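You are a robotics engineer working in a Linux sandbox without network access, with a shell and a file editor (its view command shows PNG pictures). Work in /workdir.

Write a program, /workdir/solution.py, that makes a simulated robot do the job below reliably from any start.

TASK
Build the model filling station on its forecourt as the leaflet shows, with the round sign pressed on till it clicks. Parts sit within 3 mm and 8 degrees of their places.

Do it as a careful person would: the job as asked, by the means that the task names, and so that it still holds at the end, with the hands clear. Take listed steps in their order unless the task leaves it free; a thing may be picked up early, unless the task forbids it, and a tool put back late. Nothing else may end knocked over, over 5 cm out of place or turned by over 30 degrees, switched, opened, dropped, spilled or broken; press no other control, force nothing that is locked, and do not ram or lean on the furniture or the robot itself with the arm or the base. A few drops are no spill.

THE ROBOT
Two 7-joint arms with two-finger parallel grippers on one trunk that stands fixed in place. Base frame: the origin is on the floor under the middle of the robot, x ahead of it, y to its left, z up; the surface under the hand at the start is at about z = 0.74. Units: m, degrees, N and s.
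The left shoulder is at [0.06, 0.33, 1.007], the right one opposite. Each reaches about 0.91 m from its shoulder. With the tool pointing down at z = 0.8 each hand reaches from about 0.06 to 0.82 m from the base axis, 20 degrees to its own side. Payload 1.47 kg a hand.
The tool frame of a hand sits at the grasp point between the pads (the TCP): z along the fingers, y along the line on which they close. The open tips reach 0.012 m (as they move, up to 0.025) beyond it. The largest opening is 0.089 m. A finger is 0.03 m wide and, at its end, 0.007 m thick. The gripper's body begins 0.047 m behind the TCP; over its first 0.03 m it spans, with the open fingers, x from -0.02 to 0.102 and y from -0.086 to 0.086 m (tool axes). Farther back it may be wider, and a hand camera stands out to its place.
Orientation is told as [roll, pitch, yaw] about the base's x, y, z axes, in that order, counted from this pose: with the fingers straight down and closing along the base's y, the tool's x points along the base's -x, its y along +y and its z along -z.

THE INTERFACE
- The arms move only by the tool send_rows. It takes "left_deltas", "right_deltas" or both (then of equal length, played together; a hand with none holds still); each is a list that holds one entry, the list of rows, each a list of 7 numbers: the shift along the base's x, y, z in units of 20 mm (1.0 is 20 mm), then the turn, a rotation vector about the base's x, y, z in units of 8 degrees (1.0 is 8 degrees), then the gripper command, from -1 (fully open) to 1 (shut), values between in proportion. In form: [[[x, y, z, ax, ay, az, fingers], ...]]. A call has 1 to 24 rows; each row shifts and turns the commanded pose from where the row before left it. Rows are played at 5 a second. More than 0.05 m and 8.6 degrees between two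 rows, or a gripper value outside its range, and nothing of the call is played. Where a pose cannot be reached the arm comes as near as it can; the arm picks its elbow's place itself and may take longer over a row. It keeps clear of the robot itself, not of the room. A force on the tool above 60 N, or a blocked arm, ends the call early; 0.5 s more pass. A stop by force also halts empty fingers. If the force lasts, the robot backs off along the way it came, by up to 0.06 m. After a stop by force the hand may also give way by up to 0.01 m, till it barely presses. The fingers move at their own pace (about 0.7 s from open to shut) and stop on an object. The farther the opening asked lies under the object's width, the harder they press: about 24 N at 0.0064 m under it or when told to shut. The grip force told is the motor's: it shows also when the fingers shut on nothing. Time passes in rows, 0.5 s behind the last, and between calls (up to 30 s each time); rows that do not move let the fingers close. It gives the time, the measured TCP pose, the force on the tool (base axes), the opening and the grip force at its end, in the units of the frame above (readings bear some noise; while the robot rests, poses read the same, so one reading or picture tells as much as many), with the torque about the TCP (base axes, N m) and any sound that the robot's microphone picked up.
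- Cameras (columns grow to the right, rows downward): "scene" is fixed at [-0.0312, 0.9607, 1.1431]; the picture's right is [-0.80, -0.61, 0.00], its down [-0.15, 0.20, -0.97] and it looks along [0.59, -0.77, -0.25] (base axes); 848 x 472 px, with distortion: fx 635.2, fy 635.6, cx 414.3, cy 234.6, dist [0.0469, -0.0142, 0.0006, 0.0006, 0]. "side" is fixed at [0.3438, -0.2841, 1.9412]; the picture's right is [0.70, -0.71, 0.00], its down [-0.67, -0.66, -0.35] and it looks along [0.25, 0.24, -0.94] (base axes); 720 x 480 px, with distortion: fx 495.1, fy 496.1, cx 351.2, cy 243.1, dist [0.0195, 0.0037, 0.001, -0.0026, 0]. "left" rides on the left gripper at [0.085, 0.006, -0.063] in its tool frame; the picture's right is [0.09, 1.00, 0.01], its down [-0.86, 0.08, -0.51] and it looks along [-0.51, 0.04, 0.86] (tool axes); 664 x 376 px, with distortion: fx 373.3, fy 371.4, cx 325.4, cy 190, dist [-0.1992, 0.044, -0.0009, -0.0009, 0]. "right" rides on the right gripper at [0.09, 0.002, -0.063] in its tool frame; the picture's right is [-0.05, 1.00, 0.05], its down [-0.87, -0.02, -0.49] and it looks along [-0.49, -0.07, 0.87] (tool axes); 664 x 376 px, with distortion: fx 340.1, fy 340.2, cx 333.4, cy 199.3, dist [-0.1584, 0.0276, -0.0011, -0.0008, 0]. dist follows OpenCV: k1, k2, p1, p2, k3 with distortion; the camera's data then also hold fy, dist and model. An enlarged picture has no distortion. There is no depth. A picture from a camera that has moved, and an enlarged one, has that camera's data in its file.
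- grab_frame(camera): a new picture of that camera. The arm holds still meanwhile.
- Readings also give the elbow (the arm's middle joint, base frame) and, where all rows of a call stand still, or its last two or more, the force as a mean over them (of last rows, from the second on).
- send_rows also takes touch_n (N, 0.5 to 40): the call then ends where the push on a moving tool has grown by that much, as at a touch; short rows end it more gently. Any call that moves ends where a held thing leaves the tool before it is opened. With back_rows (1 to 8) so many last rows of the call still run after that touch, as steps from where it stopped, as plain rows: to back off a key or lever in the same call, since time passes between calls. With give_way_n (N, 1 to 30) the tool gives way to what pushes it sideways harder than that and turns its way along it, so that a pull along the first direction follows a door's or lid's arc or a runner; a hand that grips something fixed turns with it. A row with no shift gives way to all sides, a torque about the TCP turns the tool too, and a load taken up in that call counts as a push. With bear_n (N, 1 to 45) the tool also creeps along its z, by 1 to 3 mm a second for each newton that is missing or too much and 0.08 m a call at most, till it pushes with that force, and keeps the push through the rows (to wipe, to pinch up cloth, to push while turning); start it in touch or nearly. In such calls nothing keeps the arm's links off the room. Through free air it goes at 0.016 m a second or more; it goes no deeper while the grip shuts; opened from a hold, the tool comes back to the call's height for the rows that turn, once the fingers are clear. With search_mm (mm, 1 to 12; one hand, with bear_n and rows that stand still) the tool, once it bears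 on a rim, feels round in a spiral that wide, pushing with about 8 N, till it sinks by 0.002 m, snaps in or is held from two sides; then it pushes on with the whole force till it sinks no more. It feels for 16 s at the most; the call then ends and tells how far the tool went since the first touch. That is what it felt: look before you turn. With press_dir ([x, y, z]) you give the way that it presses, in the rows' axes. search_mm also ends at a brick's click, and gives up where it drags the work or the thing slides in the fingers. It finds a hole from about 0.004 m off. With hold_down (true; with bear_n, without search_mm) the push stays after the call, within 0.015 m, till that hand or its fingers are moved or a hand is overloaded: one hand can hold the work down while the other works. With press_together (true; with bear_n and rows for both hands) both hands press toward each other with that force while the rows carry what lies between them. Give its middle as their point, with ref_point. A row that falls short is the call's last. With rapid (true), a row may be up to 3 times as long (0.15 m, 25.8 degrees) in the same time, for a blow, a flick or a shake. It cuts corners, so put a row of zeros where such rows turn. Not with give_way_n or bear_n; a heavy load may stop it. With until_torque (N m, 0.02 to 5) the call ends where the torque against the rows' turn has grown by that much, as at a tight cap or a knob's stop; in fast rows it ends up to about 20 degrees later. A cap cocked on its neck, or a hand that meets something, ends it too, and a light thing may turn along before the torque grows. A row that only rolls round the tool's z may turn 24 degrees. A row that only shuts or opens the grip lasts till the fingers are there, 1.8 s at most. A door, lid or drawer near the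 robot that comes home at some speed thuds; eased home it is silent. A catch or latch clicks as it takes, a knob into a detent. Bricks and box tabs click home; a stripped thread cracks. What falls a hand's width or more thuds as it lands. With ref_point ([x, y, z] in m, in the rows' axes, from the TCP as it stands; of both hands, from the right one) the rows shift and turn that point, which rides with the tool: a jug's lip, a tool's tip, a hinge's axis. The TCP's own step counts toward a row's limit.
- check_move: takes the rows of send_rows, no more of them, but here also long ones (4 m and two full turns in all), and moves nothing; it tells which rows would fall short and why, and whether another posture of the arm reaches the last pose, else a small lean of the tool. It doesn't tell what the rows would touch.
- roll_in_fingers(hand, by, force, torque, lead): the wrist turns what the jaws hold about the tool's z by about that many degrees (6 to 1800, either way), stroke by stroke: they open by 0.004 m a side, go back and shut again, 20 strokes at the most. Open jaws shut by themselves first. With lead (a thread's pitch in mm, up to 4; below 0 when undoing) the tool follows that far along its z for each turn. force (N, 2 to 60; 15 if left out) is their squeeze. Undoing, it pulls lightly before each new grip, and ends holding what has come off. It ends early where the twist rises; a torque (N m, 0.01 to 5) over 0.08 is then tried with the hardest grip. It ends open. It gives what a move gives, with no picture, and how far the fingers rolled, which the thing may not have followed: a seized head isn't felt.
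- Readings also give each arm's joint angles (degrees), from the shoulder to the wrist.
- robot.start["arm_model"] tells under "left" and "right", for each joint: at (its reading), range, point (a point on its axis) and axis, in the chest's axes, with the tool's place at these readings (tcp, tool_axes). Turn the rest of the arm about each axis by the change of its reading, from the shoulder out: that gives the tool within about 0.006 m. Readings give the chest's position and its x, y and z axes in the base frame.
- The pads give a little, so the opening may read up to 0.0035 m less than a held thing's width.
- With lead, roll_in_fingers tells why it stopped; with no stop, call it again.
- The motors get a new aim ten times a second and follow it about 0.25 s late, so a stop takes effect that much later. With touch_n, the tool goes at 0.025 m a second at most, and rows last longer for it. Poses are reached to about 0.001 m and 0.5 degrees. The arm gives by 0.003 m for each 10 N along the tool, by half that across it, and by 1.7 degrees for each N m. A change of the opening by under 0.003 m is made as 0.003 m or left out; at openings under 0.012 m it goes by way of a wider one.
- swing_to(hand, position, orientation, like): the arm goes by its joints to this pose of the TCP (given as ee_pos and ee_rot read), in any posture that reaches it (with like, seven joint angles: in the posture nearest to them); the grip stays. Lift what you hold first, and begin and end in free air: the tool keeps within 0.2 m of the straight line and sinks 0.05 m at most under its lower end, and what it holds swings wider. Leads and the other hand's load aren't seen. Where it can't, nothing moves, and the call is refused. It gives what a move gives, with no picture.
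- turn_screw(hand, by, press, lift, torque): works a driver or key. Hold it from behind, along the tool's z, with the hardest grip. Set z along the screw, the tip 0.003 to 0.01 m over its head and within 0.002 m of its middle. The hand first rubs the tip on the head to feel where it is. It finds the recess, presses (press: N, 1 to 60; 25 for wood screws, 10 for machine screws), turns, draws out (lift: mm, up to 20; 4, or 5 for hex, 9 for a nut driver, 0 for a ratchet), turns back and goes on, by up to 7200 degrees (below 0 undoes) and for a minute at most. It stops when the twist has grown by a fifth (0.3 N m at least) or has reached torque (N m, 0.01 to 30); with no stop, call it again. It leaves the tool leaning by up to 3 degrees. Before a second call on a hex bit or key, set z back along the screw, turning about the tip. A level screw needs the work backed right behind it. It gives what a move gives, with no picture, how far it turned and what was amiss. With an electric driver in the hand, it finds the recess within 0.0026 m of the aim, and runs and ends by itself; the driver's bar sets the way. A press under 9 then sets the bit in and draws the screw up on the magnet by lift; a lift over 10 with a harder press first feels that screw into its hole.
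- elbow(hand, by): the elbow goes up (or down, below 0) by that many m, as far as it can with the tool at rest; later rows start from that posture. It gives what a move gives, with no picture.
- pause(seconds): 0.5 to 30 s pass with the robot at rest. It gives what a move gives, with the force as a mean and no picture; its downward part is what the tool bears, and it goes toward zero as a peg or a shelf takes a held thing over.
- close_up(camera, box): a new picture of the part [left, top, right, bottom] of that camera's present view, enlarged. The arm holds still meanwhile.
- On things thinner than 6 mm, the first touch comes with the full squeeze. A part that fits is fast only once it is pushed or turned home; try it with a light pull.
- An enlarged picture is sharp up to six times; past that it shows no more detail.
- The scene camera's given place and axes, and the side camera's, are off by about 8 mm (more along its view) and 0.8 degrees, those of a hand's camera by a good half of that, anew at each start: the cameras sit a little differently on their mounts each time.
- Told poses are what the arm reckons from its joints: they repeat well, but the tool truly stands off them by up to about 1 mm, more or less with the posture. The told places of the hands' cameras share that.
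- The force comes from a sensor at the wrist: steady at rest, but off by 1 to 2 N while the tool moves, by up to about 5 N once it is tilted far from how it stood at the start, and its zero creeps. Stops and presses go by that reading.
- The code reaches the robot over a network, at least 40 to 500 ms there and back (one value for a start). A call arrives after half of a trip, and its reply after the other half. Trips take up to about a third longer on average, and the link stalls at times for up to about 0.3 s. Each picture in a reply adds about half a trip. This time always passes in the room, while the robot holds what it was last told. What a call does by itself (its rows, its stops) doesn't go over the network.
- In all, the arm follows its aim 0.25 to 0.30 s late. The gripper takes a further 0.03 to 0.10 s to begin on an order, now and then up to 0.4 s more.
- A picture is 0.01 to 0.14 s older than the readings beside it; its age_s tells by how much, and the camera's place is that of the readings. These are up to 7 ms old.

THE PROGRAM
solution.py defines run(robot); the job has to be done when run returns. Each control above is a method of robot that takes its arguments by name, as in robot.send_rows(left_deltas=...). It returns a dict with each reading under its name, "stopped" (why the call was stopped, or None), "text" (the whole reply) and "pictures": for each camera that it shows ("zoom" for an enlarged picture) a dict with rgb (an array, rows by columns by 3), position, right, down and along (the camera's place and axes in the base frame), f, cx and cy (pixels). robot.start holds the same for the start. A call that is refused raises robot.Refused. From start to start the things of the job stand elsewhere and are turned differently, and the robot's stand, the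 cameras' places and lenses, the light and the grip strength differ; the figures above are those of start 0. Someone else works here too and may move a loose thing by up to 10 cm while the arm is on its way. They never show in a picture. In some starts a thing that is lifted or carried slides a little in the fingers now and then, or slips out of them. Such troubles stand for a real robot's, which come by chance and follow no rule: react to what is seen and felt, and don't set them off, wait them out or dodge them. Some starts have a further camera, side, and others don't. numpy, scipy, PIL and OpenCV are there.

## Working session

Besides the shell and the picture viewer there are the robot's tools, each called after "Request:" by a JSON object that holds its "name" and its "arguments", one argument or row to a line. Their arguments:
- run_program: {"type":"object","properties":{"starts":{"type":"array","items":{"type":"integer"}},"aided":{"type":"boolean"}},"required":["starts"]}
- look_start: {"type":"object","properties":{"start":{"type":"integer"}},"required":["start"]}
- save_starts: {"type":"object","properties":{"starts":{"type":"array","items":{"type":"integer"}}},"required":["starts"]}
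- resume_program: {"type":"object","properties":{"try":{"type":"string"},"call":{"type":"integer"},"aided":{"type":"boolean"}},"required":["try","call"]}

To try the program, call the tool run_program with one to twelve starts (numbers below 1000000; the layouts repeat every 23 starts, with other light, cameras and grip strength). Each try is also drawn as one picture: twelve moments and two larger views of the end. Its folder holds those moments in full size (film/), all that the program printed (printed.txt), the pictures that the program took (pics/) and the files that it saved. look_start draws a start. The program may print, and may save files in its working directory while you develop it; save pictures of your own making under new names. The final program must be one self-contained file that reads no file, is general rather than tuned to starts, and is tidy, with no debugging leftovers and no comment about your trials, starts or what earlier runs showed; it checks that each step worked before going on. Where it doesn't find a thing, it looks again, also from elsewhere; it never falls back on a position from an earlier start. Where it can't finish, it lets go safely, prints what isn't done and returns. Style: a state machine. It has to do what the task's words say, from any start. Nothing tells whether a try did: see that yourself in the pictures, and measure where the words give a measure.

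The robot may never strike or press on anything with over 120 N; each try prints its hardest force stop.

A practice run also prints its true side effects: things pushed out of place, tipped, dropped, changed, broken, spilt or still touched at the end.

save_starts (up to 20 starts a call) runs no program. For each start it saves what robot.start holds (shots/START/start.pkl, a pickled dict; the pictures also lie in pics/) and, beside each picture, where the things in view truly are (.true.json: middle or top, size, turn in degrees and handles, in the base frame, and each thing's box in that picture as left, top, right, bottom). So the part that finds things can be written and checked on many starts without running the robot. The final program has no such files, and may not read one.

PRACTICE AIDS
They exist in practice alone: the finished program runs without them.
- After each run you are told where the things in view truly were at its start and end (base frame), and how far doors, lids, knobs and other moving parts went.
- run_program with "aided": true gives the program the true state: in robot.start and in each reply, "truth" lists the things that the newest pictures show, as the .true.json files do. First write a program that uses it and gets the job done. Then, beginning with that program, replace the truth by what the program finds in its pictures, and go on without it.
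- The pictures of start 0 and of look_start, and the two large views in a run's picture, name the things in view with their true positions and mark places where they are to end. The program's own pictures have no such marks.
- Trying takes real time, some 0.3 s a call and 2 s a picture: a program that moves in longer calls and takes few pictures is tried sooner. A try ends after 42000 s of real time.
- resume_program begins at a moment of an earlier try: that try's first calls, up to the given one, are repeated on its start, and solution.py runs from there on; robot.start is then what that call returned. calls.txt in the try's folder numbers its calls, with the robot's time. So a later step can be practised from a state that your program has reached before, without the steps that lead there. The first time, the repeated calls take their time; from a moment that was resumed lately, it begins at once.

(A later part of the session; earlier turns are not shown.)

```bash
cd /workdir && cat src/a_geometry.py src/c_vision.py
```

```text
"""Builds the model filling station on its forecourt, in the order of the leaflet.

Lengths are in mm and angles in degrees.  A pose is a 4x4 matrix, and a box is the 4x4
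matrix that maps the cube [-1, 1]^3 onto it.  Most functions also take stacks of them.
"""
import contextlib
import copy
import itertools
import re
import warnings
from dataclasses import dataclass, replace

import cv2
import numpy as np
from numpy.linalg import inv, norm
from scipy.spatial.transform import Rotation

warnings.filterwarnings("ignore", "Gimbal lock")


class Trouble(Exception):
    """A step did not work out."""


# ---------------------------------------------------------------------------- geometry

X, Y, Z = np.eye(3)
CUBE = np.array(list(itertools.product((-1.0, 1.0), repeat=3)))
BASE = np.eye(4)
NO_BOXES = np.zeros((0, 4, 4))


def unit(vectors):
    return vectors / np.maximum(norm(vectors, axis=-1, keepdims=True), 1e-9)


def pose(at=(0, 0, 0), turn=(0, 0, 0)):
    """The pose with this position and rotation vector."""
    at, turn = np.broadcast_arrays(np.asarray(at, float), np.asarray(turn, float))
    rotation = Rotation.from_rotvec(np.radians(turn).reshape(-1, 3)).as_matrix()
    result = np.tile(np.eye(4), at.shape[:-1] + (1, 1))
    result[..., :3, :3] = rotation.reshape(at.shape + (3,))
    result[..., :3, 3] = at
    return result


def spin(axis, angles):
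    return pose(turn=np.multiply.outer(angles, axis))


def frame(metres, axes):
    """The pose that a reading gives as a position and three axes."""
    return pose(1000 * np.array(metres),
                Rotation.from_matrix(np.transpose(axes)).as_rotvec(degrees=True))


def levelled(place):
    return pose(origin(place), Z * np.degrees(np.arctan2(place[1, 0], place[0, 0])))


def angle_between(a, b):
    return np.degrees(np.arccos(np.clip((a * b).sum(-1), -1, 1)))


def origin(poses):
    return poses[..., :3, 3]


def turn_of(poses):
    turns = Rotation.from_matrix(poses[..., :3, :3].reshape(-1, 3, 3)).as_rotvec(degrees=True)
    return turns.reshape(poses.shape[:-2] + (3,))


def rotate(poses, vectors):
    return vectors @ np.swapaxes(poses[..., :3, :3], -1, -2)


def carry(poses, points):
    """Where points (n, 3) given in these poses lie outside them."""
    return rotate(poses, np.atleast_2d(points)) + origin(poses)[..., None, :]


def step_between(a, b):
    """Shift and turn, in the outer axes, from pose a to pose b."""
    return np.concatenate([origin(b) - origin(a), turn_of(b @ inv(a))], axis=-1)


def stepped(poses, steps):
    """The poses shifted, and turned about their own origins, in the outer axes."""
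    steps = np.asarray(steps, float)
    return pose(origin(poses) + steps[..., :3], steps[..., 3:]) @ pose(-origin(poses)) @ poses


def apart(a, b):
    """Distance and angle between poses."""
    step = step_between(a, b)
    return norm(step[..., :3], axis=-1), norm(step[..., 3:], axis=-1)


def line(a, b, stride=25.0, swing=7.0):
    """Evenly spaced poses from a (left out) to b."""
    distance, angle = apart(a, b)
    count = int(max(distance / stride, angle / swing)) + 1
    return stepped(a, np.outer(np.arange(1, count + 1) / count, step_between(a, b)))


def lattice(xs, ys, zs):
    return np.stack(np.meshgrid(xs, ys, zs), axis=-1).reshape(-1, 3).astype(float)


def box(x, y, z):
    """The box with these (low, high) bounds; a single number stands for (-it, it)."""
    low, high = np.transpose([bound if np.ndim(bound) else (-bound, bound) for bound in (x, y, z)])
    return pose((low + high) / 2) @ np.diag([*np.abs(high - low) / 2, 1])


def grown(boxes, margin):
    size = norm(boxes[..., :3, :3], axis=-2)
    return boxes * np.concatenate([1 + margin / size, np.ones_like(size[..., :1])], axis=-1)[..., None, :]


def inside(points, boxes):
    """Which of the points lie in one of the boxes."""
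    return (np.abs(carry(inv(boxes), points)).max(-1) < 1).any(0)


def corners(boxes):
    return carry(boxes, CUBE).reshape(boxes.shape[:-3] + (-1, 3))


def clearance(bodies, obstacles, most=30.0):
    """Least gap between each body (n, k, 4, 4) and the obstacles (m, 4, 4), by separating axes."""
    result = np.full(len(bodies), most)
    if not len(bodies) or not len(obstacles):
        return result
    if bodies[..., 0, 0].size * (len(obstacles) + 20) > 300000:
        return np.concatenate([clearance(half, obstacles, most) for half in np.array_split(bodies, 2)])
    size = norm(obstacles[:, :3, :3], axis=1)
    into = inv(obstacles / np.c_[size, np.ones(len(size))][:, None])
    centres = np.einsum("mij,nkj->nkmi", into[:, :3], bodies[..., 3], optimize=True)
    radius = norm(bodies[..., :3, :3], axis=(-2, -1))
    n, k, m = np.nonzero((np.abs(centres) - size).max(-1) - radius[..., None] < most)
    sides = np.swapaxes(into[m, :3, :3] @ bodies[n, k, :3, :3], 1, 2)
    crossed = np.cross(sides[:, :, None], np.eye(3)).reshape(-1, 9, 3)
    axes = unit(np.concatenate([np.broadcast_to(np.eye(3), sides.shape), sides, crossed], axis=1))
    gaps = (np.abs(axes @ centres[n, k, m, :, None])[..., 0]
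            - np.abs(axes @ np.swapaxes(sides, 1, 2)).sum(-1) - (np.abs(axes) @ size[m, :, None])[..., 0])
    np.minimum.at(result, n, np.where(norm(axes, axis=-1) > 0.5, gaps, -np.inf).max(-1))
    return result


def hidden(eye, points, boxes):
    """Which points have one of the boxes between them and the eye."""
    into = inv(boxes)
    begin = carry(into, eye[None])
    along = carry(into, points + unit(eye - points)) - begin + 1e-12
    near, far = (-1 - begin) / along, (1 - begin) / along
    enter, leave = np.minimum(near, far).max(-1), np.maximum(near, far).min(-1)
    return ((enter < leave) & (enter < 1) & (enter > 0)).any(0)


# ---------------------------------------------------------------------------- vision

RANDOM = np.random.default_rng(0)


def camera_pose(picture):
    return frame(picture["position"], [picture["right"], picture["down"], picture["along"]])


def features(rgb):
    """For each pixel: how well it fits each colour, then the doubled direction of its edge."""
    def within(value, low, high, soft):
        return np.clip(np.minimum(value - low, high - value) / soft + 0.5, 0, 1)

    hue, saturation, brightness = cv2.split(cv2.cvtColor(rgb / 255, cv2.COLOR_RGB2HSV))
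    layers = [within((hue - middle + 180) % 360 - 180, -spread, spread, 10)
              * within(saturation, *saturations, 0.16) * within(brightness, *brightnesses, 0.12)
              for middle, spread, saturations, brightnesses in COLOURS.values()]
    layers[CHANNEL["steel"]] *= 1 - within(hue, 80, 190, 10) * within(saturation, 0.2, 2, 0.1)  # not the green table
    layers[CHANNEL["steel"]] *= 1 - layers[CHANNEL["board"]]
    smooth = np.sqrt(cv2.GaussianBlur(rgb, (0, 0), 0.7) + 10)
    across, down = (cv2.Sobel(smooth, -1, *order, scale=1 / 8) for order in ((1, 0), (0, 1)))
    strength = (across ** 2 + down ** 2).sum(-1) + 0.08
    for doubled in (down ** 2 - across ** 2, -2 * across * down):
        layers.append(cv2.GaussianBlur(doubled.sum(-1) / strength, (0, 0), 1.5))
    return np.float16(cv2.GaussianBlur(np.stack(layers, axis=-1), (0, 0), 0.6))


def balancing(whites):
    """The gains that make these pixels colourless."""
    white = np.median(whites, axis=0)
    return white.mean() / white


class View:
    """A picture from a hand's camera of things at about this depth."""

    def __init__(self, picture, arm, depth):
        self.arm, self.told = arm, camera_pose(picture)
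        self.focal, self.centre = picture["f"], np.array([picture["cx"], picture["cy"]])
        self.rgb = picture["rgb"]
        palest = self.rgb[self.rgb.min(-1) >= np.percentile(self.rgb.min(-1), 90)]
        rgb = np.float32(self.rgb * (balancing(palest) if arm.gains is None else arm.gains))
        self.size = np.array(rgb.shape[1::-1])
        self.image = cv2.GaussianBlur(255 * (rgb / 255) ** 1.6, (0, 0), 0.8)
        self.hand = arm.tool @ finger_boxes(arm.width)
        self.shrink = min(1.0, depth / self.focal / 0.6)
        self.features = features(cv2.resize(rgb, None, fx=self.shrink, fy=self.shrink,
                                            interpolation=cv2.INTER_AREA))
        self.free = np.zeros(self.features.shape[:2], np.uint8)
        self.free[1:-1, 1:-1] = 1
        for piece in carry(inv(self.camera) @ self.hand, CUBE):
            if piece[:, 2].min() > 15:
                cv2.fillConvexPoly(self.free, cv2.convexHull(np.int32(self.pixels(piece) * self.shrink)), 0)

    @property
    def camera(self):
        return pose(self.arm.offset) @ self.told @ self.arm.correction

    def pixels(self, seen):
        """Where points given in the camera's frame lie in the picture."""
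        return seen[..., :2] * (self.focal / np.maximum(seen[..., 2:], 1)) + self.centre

    def cells(self, seen):
        """Row and column of the features at these points; outside the picture, of its rim."""
        cell = ((self.pixels(seen) + 0.5) * self.shrink).astype(np.int32)
        return cell[..., 1].clip(0, self.free.shape[0] - 1), cell[..., 0].clip(0, self.free.shape[1] - 1)

    def facing(self, poses, marks):
        """The marks' points in the camera's frame, and which of them face it."""
        relative = (inv(self.camera) @ poses).astype(np.float32)
        seen = carry(relative, marks[:, 0].astype(np.float32))
        eye = -(origin(relative)[..., None, :] @ relative[..., :3, :3])[..., 0, :]
        heights = [eye @ marks[:, k].T - (marks[:, 0] * marks[:, k]).sum(1) for k in (1, len(marks[0]) // 2)]
        return relative, seen, np.maximum(*heights) > 0.15 * seen[..., 2]

    def unhidden(self, shape, place, marks, others):
        blockers = np.concatenate([place @ shape.solids @ np.diag([0.97, 0.97, 0.97, 1]), others, self.hand])
        return ~hidden(origin(self.camera), carry(place, marks[:, 0] + 0.3 * marks[:, 1]), blockers)


def colour_share(views, points, colours):
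    """For each point, the mean fit of the views to one of the colours, and how many views show it."""
    fit, count = 0, 0
    for view in views:
        cell = view.cells(carry(inv(view.camera), points))
        fit = fit + view.free[cell] * np.float32(view.features[cell][:, colours]).max(1)
        count = count + view.free[cell]
    return fit / np.maximum(count, 1), count


def likeness(shape, poses, views, others=None, count=None):
    """How well the shape in each pose fits the views in colour and edges, from 0 to about 1.

    With other boxes given, the poses lie near the first, and what is hidden there is left out.
    """
    spots, edges = shape.spots[:count], shape.edges[:count]
    colour, colour_weight, edge, edge_weight = np.zeros((4, len(poses)))
    for view in views:
        _, seen, shown = view.facing(poses, spots)
        cell = view.cells(seen)
        shown = shown * view.free[cell] * shape.weights[:count]
        if others is not None:
            shown *= view.unhidden(shape, poses[0], spots, others)
        colour += (shown * view.features[(*cell, shape.channels[:count])]).sum(1)
        colour_weight += shown.sum(1)

        relative, seen, shown = view.facing(poses, edges)
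        cell = view.cells(seen)
        shown = shown * view.free[cell]
        if others is not None:
            shown *= view.unhidden(shape, poses[0], edges, others)
        along = rotate(relative, edges[:, 3].astype(np.float32))
        a, b = (along[..., k] * seen[..., 2] - seen[..., k] * along[..., 2] for k in (0, 1))
        agreement = view.features[(*cell, -2)] * (a * a - b * b) + view.features[(*cell, -1)] * 2 * a * b
        edge += (shown * agreement / (a * a + b * b + 100)).sum(1)
        edge_weight += shown.sum(1)
    colour /= colour_weight + 0.75 * shape.sample * shape.weights[:count].sum()
    return colour ** 1.5 * (0.1 + 1.4 * edge / (edge_weight + 1.25 * shape.sample * len(edges)))


def prominence(shape, place, views, others):
    """How well a plain bar stands out from both sides and keeps its colour all along, from 0 to 1."""
    half_x, half_y, length = shape.corners.max(0)
    axis = carry(place, np.outer(np.linspace(0.15, 0.9, 16) * length, Z))
    colours = [np.zeros((0, 3, 3))]
    for view in views:
        aside = unit(np.cross(place[:3, 2], axis[0] - origin(view.camera)))
        reach = np.abs(aside @ place[:3, :2]) @ [half_x, half_y] + 2.5
        seen = carry(inv(view.camera), axis[:, None] + np.outer([0, -reach, reach], aside))
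        shown = view.free[view.cells(seen)].all(1) & ~hidden(origin(view.camera), axis, others)
        colours.append(np.log(cv2.remap(view.image, np.float32(view.pixels(seen)), None, cv2.INTER_LINEAR) + 5)[shown])
    colours = np.concatenate(colours)
    contrast = (norm(colours[:, 1:] - colours[:, :1], axis=-1).min(1) / 0.4).clip(max=1)
    greyness = (3 - np.ptp(colours[:, 0], axis=1) / 0.5).clip(0, 1)
    return contrast @ greyness / (len(colours) + 3)


def varied(place, steps, pivot):
    """The place shifted along the pivot's axes and turned about them."""
    return pivot @ pose(steps[..., :3], steps[..., 3:]) @ inv(pivot) @ place


def match_edges(shape, place, view, reach, others):
    """Points of the shape's edges, each with the plane through the camera and the edge seen near it."""
    relative, seen, shown = view.facing(place, shape.edges)
    pixels = view.pixels(seen)
    shown &= ((pixels > 5) & (pixels < view.size - 5)).all(1) & view.unhidden(shape, place, shape.edges, others)
    if not shown.any():
        return np.zeros((2, 0, 3))
    edges, seen, pixels = shape.edges[shown], seen[shown], pixels[shown]
    along = unit(view.pixels(seen + rotate(relative, edges[:, 3])) - pixels)
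    across = along[:, ::-1] * [-1, 1]
    span = np.maximum(2.0, reach * view.focal / seen[:, 2:])
    offsets = np.arange(-np.ceil(span.max()) - 1.5, np.ceil(span.max()) + 2, 0.5)
    profiles = np.mean([
        cv2.remap(view.image, np.float32((pixels + slide * along)[:, None] + offsets[:, None] * across[:, None]),
                  None, cv2.INTER_LINEAR, borderMode=cv2.BORDER_REPLICATE) for slide in (-2, 0, 2)], axis=0)
    slope = norm(profiles[:, 2:] - profiles[:, :-2], axis=2)
    before, here, after, offsets = slope[:, :-2], slope[:, 1:-1], slope[:, 2:], offsets[2:-2]
    peaks = (here >= after) & (here > before) & (here > 2.5) & (np.abs(offsets) < span)
    best = np.arange(len(edges)), (peaks * np.sqrt(here) * np.exp(-(offsets / span) ** 2)).argmax(1)
    offset = offsets[best[1]] + (before - after)[best] / np.minimum(4 * (before + after - 2 * here)[best], -1e-6)
    planes = np.c_[across, (((view.centre - pixels) * across).sum(1) - offset) / view.focal]
    return np.array([edges[:, 0], unit(planes)])[:, peaks[best]]


def misfits(place, cameras, matches):
    return np.concatenate([(carry(inv(camera) @ place, points) * planes).sum(1)
                           for camera, (points, planes) in zip(cameras, matches)])


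def least_errors(errors, unknowns, slack, tolerance):
    """Robust least squares for unknowns that should stay within their slack of zero."""
    stiffness = 1 / np.square(slack)
    for _ in range(4):
        error = errors(unknowns)
        slopes = np.array([errors(unknowns + nudge) - error for nudge in 1e-3 * np.eye(len(slack))]) / 1e-3
        weighted = slopes * 1000 / (len(error) + 30) / (1 + (error / tolerance) ** 2)
        unknowns = unknowns - np.linalg.solve(weighted @ slopes.T + np.diag(stiffness),
                                              weighted @ error + stiffness * unknowns)
    return unknowns


def locate(shape, guess, views, slack, others, pivot=None):
    """How well the shape fits the views within about the slack of the guess, and where.

    Ever smaller random steps find its colours, then its edges are laid on those in the pictures.
    """
    pivot = pose(carry(guess, shape.middle)[0]) if pivot is None else pivot
    step, cameras = np.zeros(6), [view.camera for view in views]
    for scale in (1, 0.7, 0.5, 0.35, 0.25, 0.17, 0.12):
        steps = step + RANDOM.normal(size=(160, 6)) * slack * RANDOM.integers(0, 3, (160, 6)) * scale / 2
        steps[0] = step
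        scores = likeness(shape, varied(guess, steps, pivot), views, others, 200)
        step = steps[np.argmax(scores / (1 + 0.005 * np.square(steps / slack).sum(1)))]
    for reach in (2.0, 1.2, 0.7, 0.5):
        matches = [match_edges(shape, varied(guess, step, pivot), view, reach, others) for view in views]
        step = least_errors(lambda step: misfits(varied(guess, step, pivot), cameras, matches),
                            step, slack, 0.35 * reach)
    place = varied(guess, step, pivot)
    return likeness(shape, place[None], views, others)[0], place


def reconcile(items, views):
    """Places of several things that fit all views at once, if only the first camera is where it is told to be.

    Each item is a shape, a close guess at its place, its slack, what may hide it and its pivot.
    """
    shapes, guesses, slacks, blockers, pivots = zip(*items)
    count, later = len(items), len(views) - 1
    starts = np.array([*guesses, *(view.camera for view in views[1:])])
    pivots = np.array([*pivots, *later * [pivots[0]]])
    slack = np.concatenate([*slacks, later * [1.5, 1.5, 1.5, 0.3, 0.3, 0.3]])

    def moved(steps):
        poses = varied(starts, steps.reshape(-1, 6), pivots)
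        return poses[:count], [views[0].camera, *poses[count:]]

    def errors(steps):
        places, cameras = moved(steps)
        return np.concatenate([misfits(place, cameras, found) for place, found in zip(places, matches)])

    steps = np.zeros(len(slack))
    for reach in (2.0, 1.5, 1.0, 0.7, 0.5):
        places, cameras = moved(steps)
        matches = [[match_edges(shape, view.camera @ inv(camera) @ place, view, reach, others)
                    for view, camera in zip(views, cameras)] for shape, place, others in zip(shapes, places, blockers)]
        steps = least_errors(errors, steps, slack, 0.35 * reach)
    return moved(steps)[0]


def sightings(shape, place, views, others):
    """How many of the views would show a good part of the shape."""
    count = 0
    for view in views:
        _, seen, facing = view.facing(place, shape.spots)
        shown = facing * view.free[view.cells(seen)] * view.unhidden(shape, place, shape.spots, others)
        count += shown @ shape.weights > 0.4 * (facing @ shape.weights)
    return count


def likeliest(shape, poses, views, count, keep):
    """Indices of the poses that fit best, judged by so many of the shape's marks."""
    scores = np.zeros(len(poses))
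    shown = np.transpose([view.free[view.cells(carry(inv(view.camera) @ poses, shape.middle))][:, 0] for view in views])
    kinds = shown @ 2 ** np.arange(len(views))
    for kind in set(kinds) - {0}:
        alike = np.nonzero(kinds == kind)[0]
        for batch in np.array_split(alike, len(alike) * count // 60000 + 1):
            scores[batch] = likeness(shape, poses[batch], list(itertools.compress(views, shown[batch[0]])), count=count)
    return np.argsort(-scores)[:keep]


def layings(shape, up, views, ground, others, pitch):
    """Poses of the shape at rest on the ground points, where its middle part fits the views."""
    rest = shape.resting(up)
    marks, upward = carry(rest, shape.spots[:, 0]), rotate(rest, shape.spots[:, 1])[:, 2] > 0.3
    top = np.argmin(np.where(upward, norm(marks - 100 * Z, axis=1), np.inf))
    palette = [CHANNEL["bright"] if channel == CHANNEL["white"] else channel for channel in set(shape.channels[upward])]
    share, count = colour_share(views, ground + marks[top, 2] * Z, palette)
    ground = ground[(share > 0.25) & (count >= min(2, len(views)))]
    ground = ground[clearance(pose(ground + marks[top, 2] * Z)[:, None], others, 1.0) > 0]
    period = 360 / len(shape.twins) if abs(up[2]) == 1 else 360
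    coarse = (pose(ground)[:, None] @ spin(Z, np.arange(0, period, 30))).reshape(-1, 4, 4)
    coarse = coarse[likeliest(shape.core(rest), coarse @ rest, views, 14, 1500)]
    fine = int(np.ceil(norm(carry(rest, shape.corners)[:, :2], axis=1).max() / 3 / pitch))
    return (coarse[:, None] @ spin(Z, np.linspace(-15, 15, 2 * fine + 1)[1::2]) @ rest).reshape(-1, 4, 4)


def search(shape, views, ground, ups, others, pitch=3.0):
    """The few likeliest places of the shape, resting with one of these sides up on the ground points."""
    trials = np.concatenate([layings(shape, up, views, ground, others, pitch) for up in ups])
    for count, keep in ((30, 2000), (150, 1200)):
        trials = trials[likeliest(shape, trials, views, count, keep)]
    trials = trials[clearance(trials[:, None] @ shape.solids, others, 1.0) > -4]
    places = []
    while len(trials) and len(places) < 5:
        places.append(trials[0])
        distance = norm(carry(trials, shape.middle) - carry(trials[0], shape.middle), axis=-1)[:, 0]
        angle = apart(trials[:, None], trials[0] @ shape.twins)[1].min(1)
        trials = trials[(distance > 4 * pitch) | (angle > 40)]
    return places
```

```bash
cd /workdir && cat src/g_job.py
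```

```text
# ---------------------------------------------------------------------------- the job

MOST_SETBACKS = 20
MOST_TRIES = 9  # at one step of the leaflet
DOWNWARD = [0, 0, -1]
# How far from its known place the working hand's camera, and the other one, may show the station.
DRIFTS = (1.2, 1.2, 0.4, 0.01, 0.01, 0.3), (2, 2, 1.5, 0.15, 0.15, 0.6)


class Builder:
    """The state machine: each state does one step of the job and returns the next state."""

    def __init__(self, robot):
        self.robot = robot
        self.arms = [Arm(robot, "left"), Arm(robot, "right")]
        self.scene = self.planner = self.plan = None
        self.doubted = np.full(3, np.inf)  # where a part last seemed to have been moved from
        self.station_doubted = False  # whether it has been sought anew while this part is held
        self.overview, self.close_views = [], []  # kept till the first survey is done
        self.setbacks, self.misses, self.presses, self.tries = 0, 0, 0, dict.fromkeys(STEPS, 0)

    def run(self):
        state = self.unfold
        while state:
            try:
                state = state()
            except Exception as trouble:
                print(f"{state.__name__}: {trouble}")
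                self.setbacks += 1
                fallbacks = {self.give_up: self.finish, self.finish: None}
                state = fallbacks.get(state, self.recover if self.setbacks <= MOST_SETBACKS else self.give_up)
        undone = [step.shape.name for step in STEPS if not self.scene or step not in self.scene.built]
        undone += ["click of the sign"] * (not self.clicked)
        print("Not done: " + ", ".join(undone) if undone else "The filling station is built.")

    @property
    def clicked(self):
        return any(arm.heard_click for arm in self.arms)

    # ---- moving and looking

    def other(self, arm):
        return self.arms[arm is self.arms[0]]

    def nearest(self, point):
        return min(self.arms, key=lambda arm: norm(arm.shoulder - point))

    def surroundings(self, arm):
        if self.scene is None:
            return np.concatenate([[box((200, 2000), 2000, (0, TABLE_HEIGHT + 275))], self.other(arm).boxes])
        return np.concatenate([self.scene.obstacles(), self.scene.clutter, self.scene.floor, self.other(arm).boxes])

    def travel(self, arm, goal):
        arm.drive(arm.route(goal, arm.riding, self.surroundings(arm)))

    def park(self, arm):
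        if max(apart(arm.tool, arm.home)) > 10:
            self.travel(arm, arm.home)

    def look(self, arm, points, count, distances, earlier=(), spread=45, twist=0.0, enlarged=False):
        """Up to so many views of the points from different sides."""
        other, views = self.other(arm), []
        withdrawn = pose(rotate(other.tool, origin(HOVER))) @ other.boxes
        obstacles = np.concatenate([self.surroundings(arm), grown(other.boxes, 30), grown(withdrawn, 15)])
        blockers = np.concatenate([self.scene.obstacles(), other.boxes])
        blockers = blockers[[not inside(points.mean(0)[None], piece[None])[0] for piece in blockers]]
        for _ in range(count):
            cameras = [*earlier, *(view.camera for view in views)]
            route = viewpoint_route(arm, points, distances, obstacles, self.scene.crowded, blockers, cameras, spread, twist)
            if route is not None:
                arm.drive(route)
                views.append(arm.picture(points, enlarged))
        return views

    def look_alone(self, arm, points, count, distances, **options):
        self.park(self.other(arm))
        views = self.look(arm, points, count, distances, **options)
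        if len(views) < 2:
            raise Trouble("there is no place to look from")
        return views

    def look_over_station(self, arm=None):
        """Views of the station, by which it is placed anew and rid of the parts that are not in their places."""
        scene = self.scene
        points = carry(scene.station.place, lattice([-110, 0, 120], [-70, 0, 70], [110]))
        views = self.look_alone(arm or self.nearest(points.mean(0)), points - 70 * Z, 4, (300, 350, 400), spread=60)
        scene.relocate(views)
        scene.audit(views)
        return views

    # ---- getting to know the scene

    def unfold(self):
        for arm in self.arms:
            arm.move(pose(Z * max(0, origin(arm.home)[2] - origin(arm.tool)[2])) @ arm.tool)
        for arm in self.arms:
            arm.unfold()
        return self.orient

    def orient(self):
        """Finds the forecourt, its board and the leaflet from high above."""
        self.overview = []
        for arm in self.arms:
            self.park(self.other(arm))
            side = np.sign(arm.shoulder[1])
            for at, roll in (((530, 220 * side, 1280), 90 * side - 90), ((600, 130 * side, 1260), -90)):
                shift, tilt = min(self.setbacks, 1) * RANDOM.uniform([(-70, -30, 0), (-6, -10, 0)], [(0, 30, 0), (6, 6, 0)])
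                self.travel(arm, pose(at + shift, tilt - 8 * Y) @ spin(Z, roll) @ spin(X, 180) @ inv(arm.mount))
                self.overview.append(arm.picture(np.array([[at[0], at[1], TABLE_HEIGHT]])))
        self.scene = Scene(self.overview)
        return self.calibrate

    def agree(self, views):
        """Corrects both cameras by these views, and both arms so that they put the forecourt in one place."""
        station = self.scene.station
        views = [view for view in views if sightings(station.shape, station.place, [view], NO_BOXES)]
        places = [calibrated(arm, station, [view for view in views if view.arm is arm]) for arm in self.arms]
        station.place = levelled(stepped(places[0], step_between(*places) / 2))
        for arm, place in zip(self.arms, places):
            shift = (origin(station.place) - origin(place)).clip(-1.2, 1.2)
            arm.offset, arm.tool = arm.offset + shift, pose(shift) @ arm.tool

    def calibrate(self):
        """Works out from views of the forecourt how each hand's camera truly sits, and its white."""
        top = carry(self.scene.station.place, lattice([-140, 0, 140], [-85, 85], [6]))
        self.close_views = [view for arm in self.arms[::-1]
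                            for view in self.look_alone(arm, top, 5, (260, 320, 380), spread=55, twist=80)]
        self.agree(self.close_views)
        self.scene.set_around(self.overview + self.close_views)
        self.planner = Planner(self.arms, self.scene)
        return self.survey

    def survey(self):
        """Looks over the whole board and the table in front of it."""
        scene, views = self.scene, []
        spots = [(-265, 100), (-265, -120), (265, 100), (265, -120)]
        if self.setbacks:
            views = self.look_over_station()
            spots = spots + RANDOM.uniform(-60, 60, (4, 2))
        patches = [carry(scene.station.place, lattice([x - 60, x, x + 60], [y - 60, y, y + 60], [20])) for x, y in spots]
        for points in sorted(patches, key=lambda points: self.nearest(points.mean(0)).side):
            views += self.look_alone(self.nearest(points.mean(0)), points, 3, (260, 320, 380))
        if self.overview:
            self.agree(self.close_views + views)
            scene.set_around(self.overview + views)
        scene.review(views)
        for alike in KINDS:
            scene.recheck(alike, views)
        if self.setbacks and scene.missing():
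            scene.review(views, scene.missing())
        if self.overview:
            scene.map_clutter(views, self.overview + self.close_views)
            self.overview, self.close_views = [], []
        return self.choose

    # ---- one step of the leaflet

    def choose(self):
        """Has a close look at the next part and its neighbours, and plans how to take it."""
        scene = self.scene
        step = next((step for step in STEPS if step not in scene.built), None)
        if any(done.clicks for done in scene.built) and not self.clicked and self.presses < 2:
            return self.press
        if step is None:
            return self.inspect
        self.tries[step] += 1
        if self.tries[step] > MOST_TRIES:
            return self.give_up
        for looked in (False, True):
            things = [thing for thing in scene.loose if thing.shape is step.shape]
            if not things:
                raise Trouble(f"the {step.shape.name} is not to be seen")
            if not looked:
                points = carry(things[0].place, step.shape.spots[:30, 0] + step.shape.spots[:30, 1])
                scene.review(self.look_alone(self.nearest(things[0].middle), points, 3, (210, 260, 320, 400)), [step.shape])
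        scene.attempts += [replace(thing) for thing in things]
        self.plan = self.planner.plan(step)
        return self.approach

    def approach(self):
        """Brings the open hand over the part, and makes sure that it is still there."""
        arm, thing = self.plan.arm, self.plan.thing
        self.park(self.other(arm))
        arm.grip(opened(self.plan.width))
        self.travel(arm, self.plan.take @ HOVER)
        views, others = [arm.picture(thing.middle[None])], self.scene.obstacles(thing)
        if sightings(thing.shape, thing.place, views, others):
            score, place = locate(thing.shape, thing.place, views, (2, 2, 0.3, 0.2, 0.2, 2), others)
            distance, angle = apart(place, thing.place)
            if score > 0.45 * thing.score and distance < 4 and angle < 7:
                thing.place = place
            elif norm(thing.middle - self.doubted) > 3:
                self.doubted = thing.middle
                return self.choose
        return self.take

    def take(self):
        plan, arm, thing = self.plan, self.plan.arm, self.plan.thing
        arm.move(plan.take @ HOVER)
        if not arm.move(plan.take, 4, touch_n=4) and apart(arm.tool, plan.take)[0] > 2.5:
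            raise Trouble(f"the hand met something on its way to the {thing.shape.name}")
        arm.settle(plan.take, 0.7)
        arm.grip(0)
        if not -4 < arm.width - plan.width < 8:
            raise Trouble(f"the {thing.shape.name} is not between the fingers")
        self.scene.loose.remove(thing)
        self.scene.attempts.clear()
        self.hold(plan.grasp @ leaning(plan.lean / 2, plan.width))
        self.misses, self.station_doubted = 0, False
        if plan.step.clicks and norm(self.offset()) < 15:
            return self.straighten
        if plan.step.clicks:
            self.presses, self.arms[0].heard_click, self.arms[1].heard_click = 0, False, False
        if not arm.move(LIFT @ arm.tool, 4):
            raise Trouble(arm.stopped)
        return self.bring

    def straighten(self):
        """Moves the sign sideways till the pole under it stands upright."""
        self.steer(0, self.offset()[2], touch_n=4)
        return self.let_go

    def hold(self, grasp):
        """Notes how the part sits in the fingers, if it is still there."""
        plan = self.plan
        plan.arm.load = NO_BOXES
        if plan.arm.width < 3.5:
            raise Trouble(f"the {plan.thing.shape.name} has slipped out")
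        plan.grasp, plan.width = grasp, plan.arm.width
        plan.arm.load = inv(grasp) @ plan.thing.shape.solids

    @property
    def carried(self):
        """The pose of the held part."""
        return self.plan.arm.tool @ inv(self.plan.grasp)

    def offset(self):
        """Where the leading corner of the held part is, counted from where it belongs."""
        step = self.plan.step
        return carry(inv(self.scene.goal(step)) @ self.carried, step.corner)[0] - step.corner

    def tool_at(self, outward, height, lean=1.0):
        """Where the tool is with the held part on its way into its seat."""
        step = self.plan.step
        return self.scene.goal(step) @ step.entering(outward, height, lean) @ self.plan.grasp

    def bring(self):
        self.park(self.other(self.plan.arm))
        self.travel(self.plan.arm, self.tool_at(10, self.plan.step.depth + WAITING))
        return self.aim

    def second_view(self, earlier):
        """What the free hand sees of the held part and of the station under it."""
        step, helper = self.plan.step, self.other(self.plan.arm)
        part = carry(self.carried, step.shape.spots[:40, 0] + step.shape.spots[:40, 1])
        around = (origin(step.goal) + lattice([-90, 0, 90], [-70, 0, 70], [0])).clip((-150, -95, 6), (150, 95, 6))
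        points = np.concatenate([part, carry(self.scene.station.place, around)])
        return self.look(helper, points, 1, (280, 350, 430), [earlier], 70, enlarged=True)

    @property
    def foreground(self):
        """What may hide the station."""
        return np.concatenate([self.plan.arm.boxes, boxes_of(self.scene.loose)])

    def register(self, views):
        """Makes the views agree on the station, as the first of them places it; tells whether they show it."""
        station = self.scene.station
        found = [locate(station.shape, station.place, [view], slack, self.foreground) for view, slack in zip(views, DRIFTS)]
        if found[0][0] > RECOGNISED:
            station.place = levelled(found[0][1])
        for view, (score, seen) in zip(views[1:], found[1:]):
            if score > RECOGNISED:
                view.told = station.place @ inv(seen) @ view.told
        return max(score for score, _ in found) > SURE

    def find_in_hand(self, views):
        """Where the views show the held part, even if it has slid or turned in the fingers or is back to front."""
        plan, arm, shape = self.plan, self.plan.arm, self.plan.thing.shape
        others = np.concatenate([self.scene.obstacles(), arm.tool @ arm.hand(arm.width + 2)])
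        pads, play = arm.tool @ pose((fingertip(arm.width) - 8) * Z), shape.play + abs(plan.lean) / 2

        def fit(slide, turn, guess=self.carried):
            slack = (slide, 0.5, slide, play, 1.5 * slide, play)
            score, place = locate(shape, varied(guess, np.r_[0, 0, 0, turn * Y], pads), views, slack, others, pads)
            return score * (1 - 0.02 * slide - 0.002 * abs(turn)), place

        found = [fit(1.5, 0), fit(7, 0)]
        if len(shape.twins) == 1:
            found.append(fit(7, 0, self.carried @ spin(Z, 180)))
        if max(score for score, _ in found) < SURE:
            found += [fit(7, turn) for turn in range(-75, 76, 15)]
        score, place = max(found, key=lambda pair: pair[0])
        if score < GLIMPSED:
            raise Trouble(f"the {shape.name} is not to be seen in the hand")
        return shape, place, (1, 0.3, 1, play, 1, play), others, pads

    def aim(self):
        """Measures how the part sits in the fingers and where its seat is."""
        plan, arm, scene = self.plan, self.plan.arm, self.scene
        self.hold(plan.grasp)
        seat = origin(scene.goal(plan.step))
        views = [arm.picture(seat[None])]
        views += self.second_view(views[0].camera)
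        if plan.step not in STEPS:
            place, = reconcile([self.find_in_hand(views)], views)
        elif self.register(views) or self.station_doubted:
            below = scene.station.shape, scene.station.place, DRIFTS[0], self.foreground, pose(seat)
            station, place = reconcile([below, self.find_in_hand(views)], views)
            scene.station.place = levelled(station)
        else:
            return self.find_station
        self.hold(inv(place) @ arm.tool)
        distance, angle = apart(place, self.tool_at(10, plan.step.depth + WAITING) @ inv(plan.grasp))
        if distance < 7 and angle < 4:
            return self.lean_in if any(plan.step.lead) else self.lower
        if not self.planner.puts(plan, arm.tool):
            self.plan = self.planner.aside(plan)
        return self.bring

    def find_station(self):
        """Has the free hand look whether the station has been moved."""
        self.station_doubted = True
        self.look_over_station(self.other(self.plan.arm))
        return self.bring

    def steer(self, outward, height, **options):
        """Brings the held part to this point of its way in, as exactly as the joints allow."""
        arm, tool = self.plan.arm, self.tool_at(outward, height)
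        if arm.move(tool, 1.5, 1.5, **options):
            arm.settle(tool, 0.45, carry(inv(self.plan.grasp), self.plan.step.corner))

    def sink(self, height, force, stride=1.0):
        """Lowers the held part to this height over its place, or till it bears with this force."""
        arm = self.plan.arm
        if self.offset()[2] > height:
            arm.move(pose((height - self.offset()[2]) * Z) @ arm.tool, stride, touch_n=force)
        self.hold(self.plan.grasp)

    def lean_in(self):
        """Dips one corner into the socket, slides it home and stands the part up."""
        arm, step = self.plan.arm, self.plan.step
        arm.move(self.tool_at(6, step.depth + 2.5), 4, 2)
        self.steer(-1.4 - 0.5 * self.misses, step.depth + 2.5, touch_n=2.5)
        self.sink(step.depth - 3, 2, 0.7)
        for beyond, sunk in ((0.8, 4.5), (1.6, 3.5), (2.4, 3)):
            slide = rotate(self.scene.goal(step), (beyond * step.side - self.offset()) * [1, 1, 0])
            arm.follow(pose(np.outer(np.minimum(np.arange(1, 14) / 10, 1), slide)) @ arm.tool,
                       bear_n=3, give_way_n=2, press_dir=DOWNWARD)
            if self.offset()[2] < step.depth - sunk:
                across = rotate(self.scene.goal(step), self.offset().clip(-1, 1) * np.abs(step.side))
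                arm.move(pose(across) @ self.tool_at(0, self.offset()[2] + 0.5, lean=0), swing=1.5)
                return self.seat
        return self.missed

    def lower(self):
        self.steer(0, self.plan.step.depth + 3, touch_n=4)
        return self.seat

    def seat(self):
        """Presses the part down, giving way to the sides, till it is at the bottom of its seat."""
        arm, step = self.plan.arm, self.plan.step
        self.sink(-3 if step.depth else -12, 3.5)
        if self.offset()[2] > 1.3 and step.depth:
            arm.follow(np.tile(arm.tool, (8, 1, 1)), bear_n=7, give_way_n=1.5, press_dir=DOWNWARD)
        if self.offset()[2] > step.proud and step.depth:
            return self.missed
        return self.let_go

    def missed(self):
        """Draws the part out again."""
        arm, step = self.plan.arm, self.plan.step
        arm.move(pose(Z * (step.depth + WAITING - self.offset()[2])) @ arm.tool, 3)
        arm.move(self.tool_at(10, step.depth + WAITING), 4, 2)
        return self.retry

    def retry(self):
        """Aims anew, or sets the held part aside to take it with another grasp."""
        self.misses += 1
        if self.misses >= 3:
            self.misses, self.plan = 0, self.planner.aside(self.plan)
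        return self.aim if norm(self.offset()) < 100 else self.bring

    def let_go(self):
        arm, thing = self.plan.arm, self.plan.thing
        arm.grip(opened(self.plan.width))
        arm.load = NO_BOXES
        arm.move(arm.tool @ HOVER, 5)
        if self.plan.step in STEPS:
            return self.check
        thing.place = self.scene.goal(self.plan.step)
        self.scene.loose.insert(0, thing)
        return self.choose

    def check(self):
        """Makes sure that the part stands in its place."""
        arm, step, scene, helper = self.plan.arm, self.plan.step, self.scene, self.other(self.plan.arm)
        views = [arm.picture(origin(scene.goal(step))[None])]
        if max(apart(helper.tool, helper.home)) > 10:
            views.append(helper.picture(corners(grown(scene.goal(step) @ step.shape.solids, 45)), True))
        placed = self.register(views) and scene.examine(step, views, arm.boxes)[0]
        scene.set_built(scene.built + [step])
        return self.choose if placed else self.inspect

    def press(self):
        """Presses on the top of the sign with shut fingers, ever harder, till it clicks."""
        step = next(step for step in STEPS if step.clicks)
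        top = carry(self.scene.goal(step), step.shape.corners[:, 2].max() * Z)[0]
        arm, tool = self.planner.pressing(top)
        self.park(self.other(arm))
        arm.grip(0)
        self.travel(arm, tool)
        arm.settle(tool, 0.6)
        arm.move(pose(-18 * Z) @ arm.tool, 1.5, touch_n=3)
        if origin(tool)[2] - origin(arm.tool)[2] > 16:
            raise Trouble("the sign is not on its pole")

        def bear(force):
            back = (origin(tool) - origin(arm.tool)) * [1, 1, 0]  # the arm bends aside under the load
            arm.follow(pose(np.linspace(0, back, 9)[1:]) @ arm.tool, bear_n=force, press_dir=DOWNWARD)

        self.presses += 1
        for force in (6, 10, 14, 18, 23, 28, 34, 40, 45):
            bear(force)
            if self.clicked:
                break
        for force in np.linspace(force, 1, force // 8 + 2)[1:]:
            bear(float(force))
        arm.move(pose(25 * Z) @ arm.tool, 4)
        if not self.clicked:
            raise Trouble("the sign does not click")
        return self.choose

    def inspect(self):
        """Looks whether the parts that were built in are still in their places."""
        self.look_over_station()
        return self.finish if len(self.scene.built) == len(STEPS) else self.choose

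    def finish(self):
        for arm in self.arms:
            self.withdraw(arm)

    # ---- when something goes wrong

    def withdraw(self, arm):
        """Opens the fingers and goes home, backing out first if the hand is hemmed in."""
        if arm.command == 1:
            arm.grip(opened(arm.width))
        for back in (arm.tool @ HOVER, pose(60 * Z) @ arm.tool @ HOVER):
            if not arm.route(arm.home, arm.riding, self.surroundings(arm)):
                arm.move(back, 5, touch_n=8)
        self.park(arm)

    def recover(self):
        """Gets the hands clear and looks at everything anew; a part that is still held is measured again."""
        if self.planner is None:
            self.scene = None
            return self.orient
        if self.plan and len(self.plan.arm.load):
            self.plan.arm.grip(0)
            if self.plan.arm.width > 3.5:
                return self.retry
            self.plan.arm.load = NO_BOXES
        for arm in sorted(self.arms, key=lambda arm: -origin(arm.tool)[2]):
            self.withdraw(arm)
        return self.survey

    def give_up(self):
        """Sets down what is still held."""
        if self.plan and len(self.plan.arm.load):
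            with contextlib.suppress(Trouble, self.robot.Refused):
                self.plan = self.planner.aside(self.plan)
                self.bring()
            self.plan.arm.move(pose(-300 * Z) @ self.plan.arm.tool, 3, touch_n=3.5)
        return self.finish


def run(robot):
    Builder(robot).run()
```

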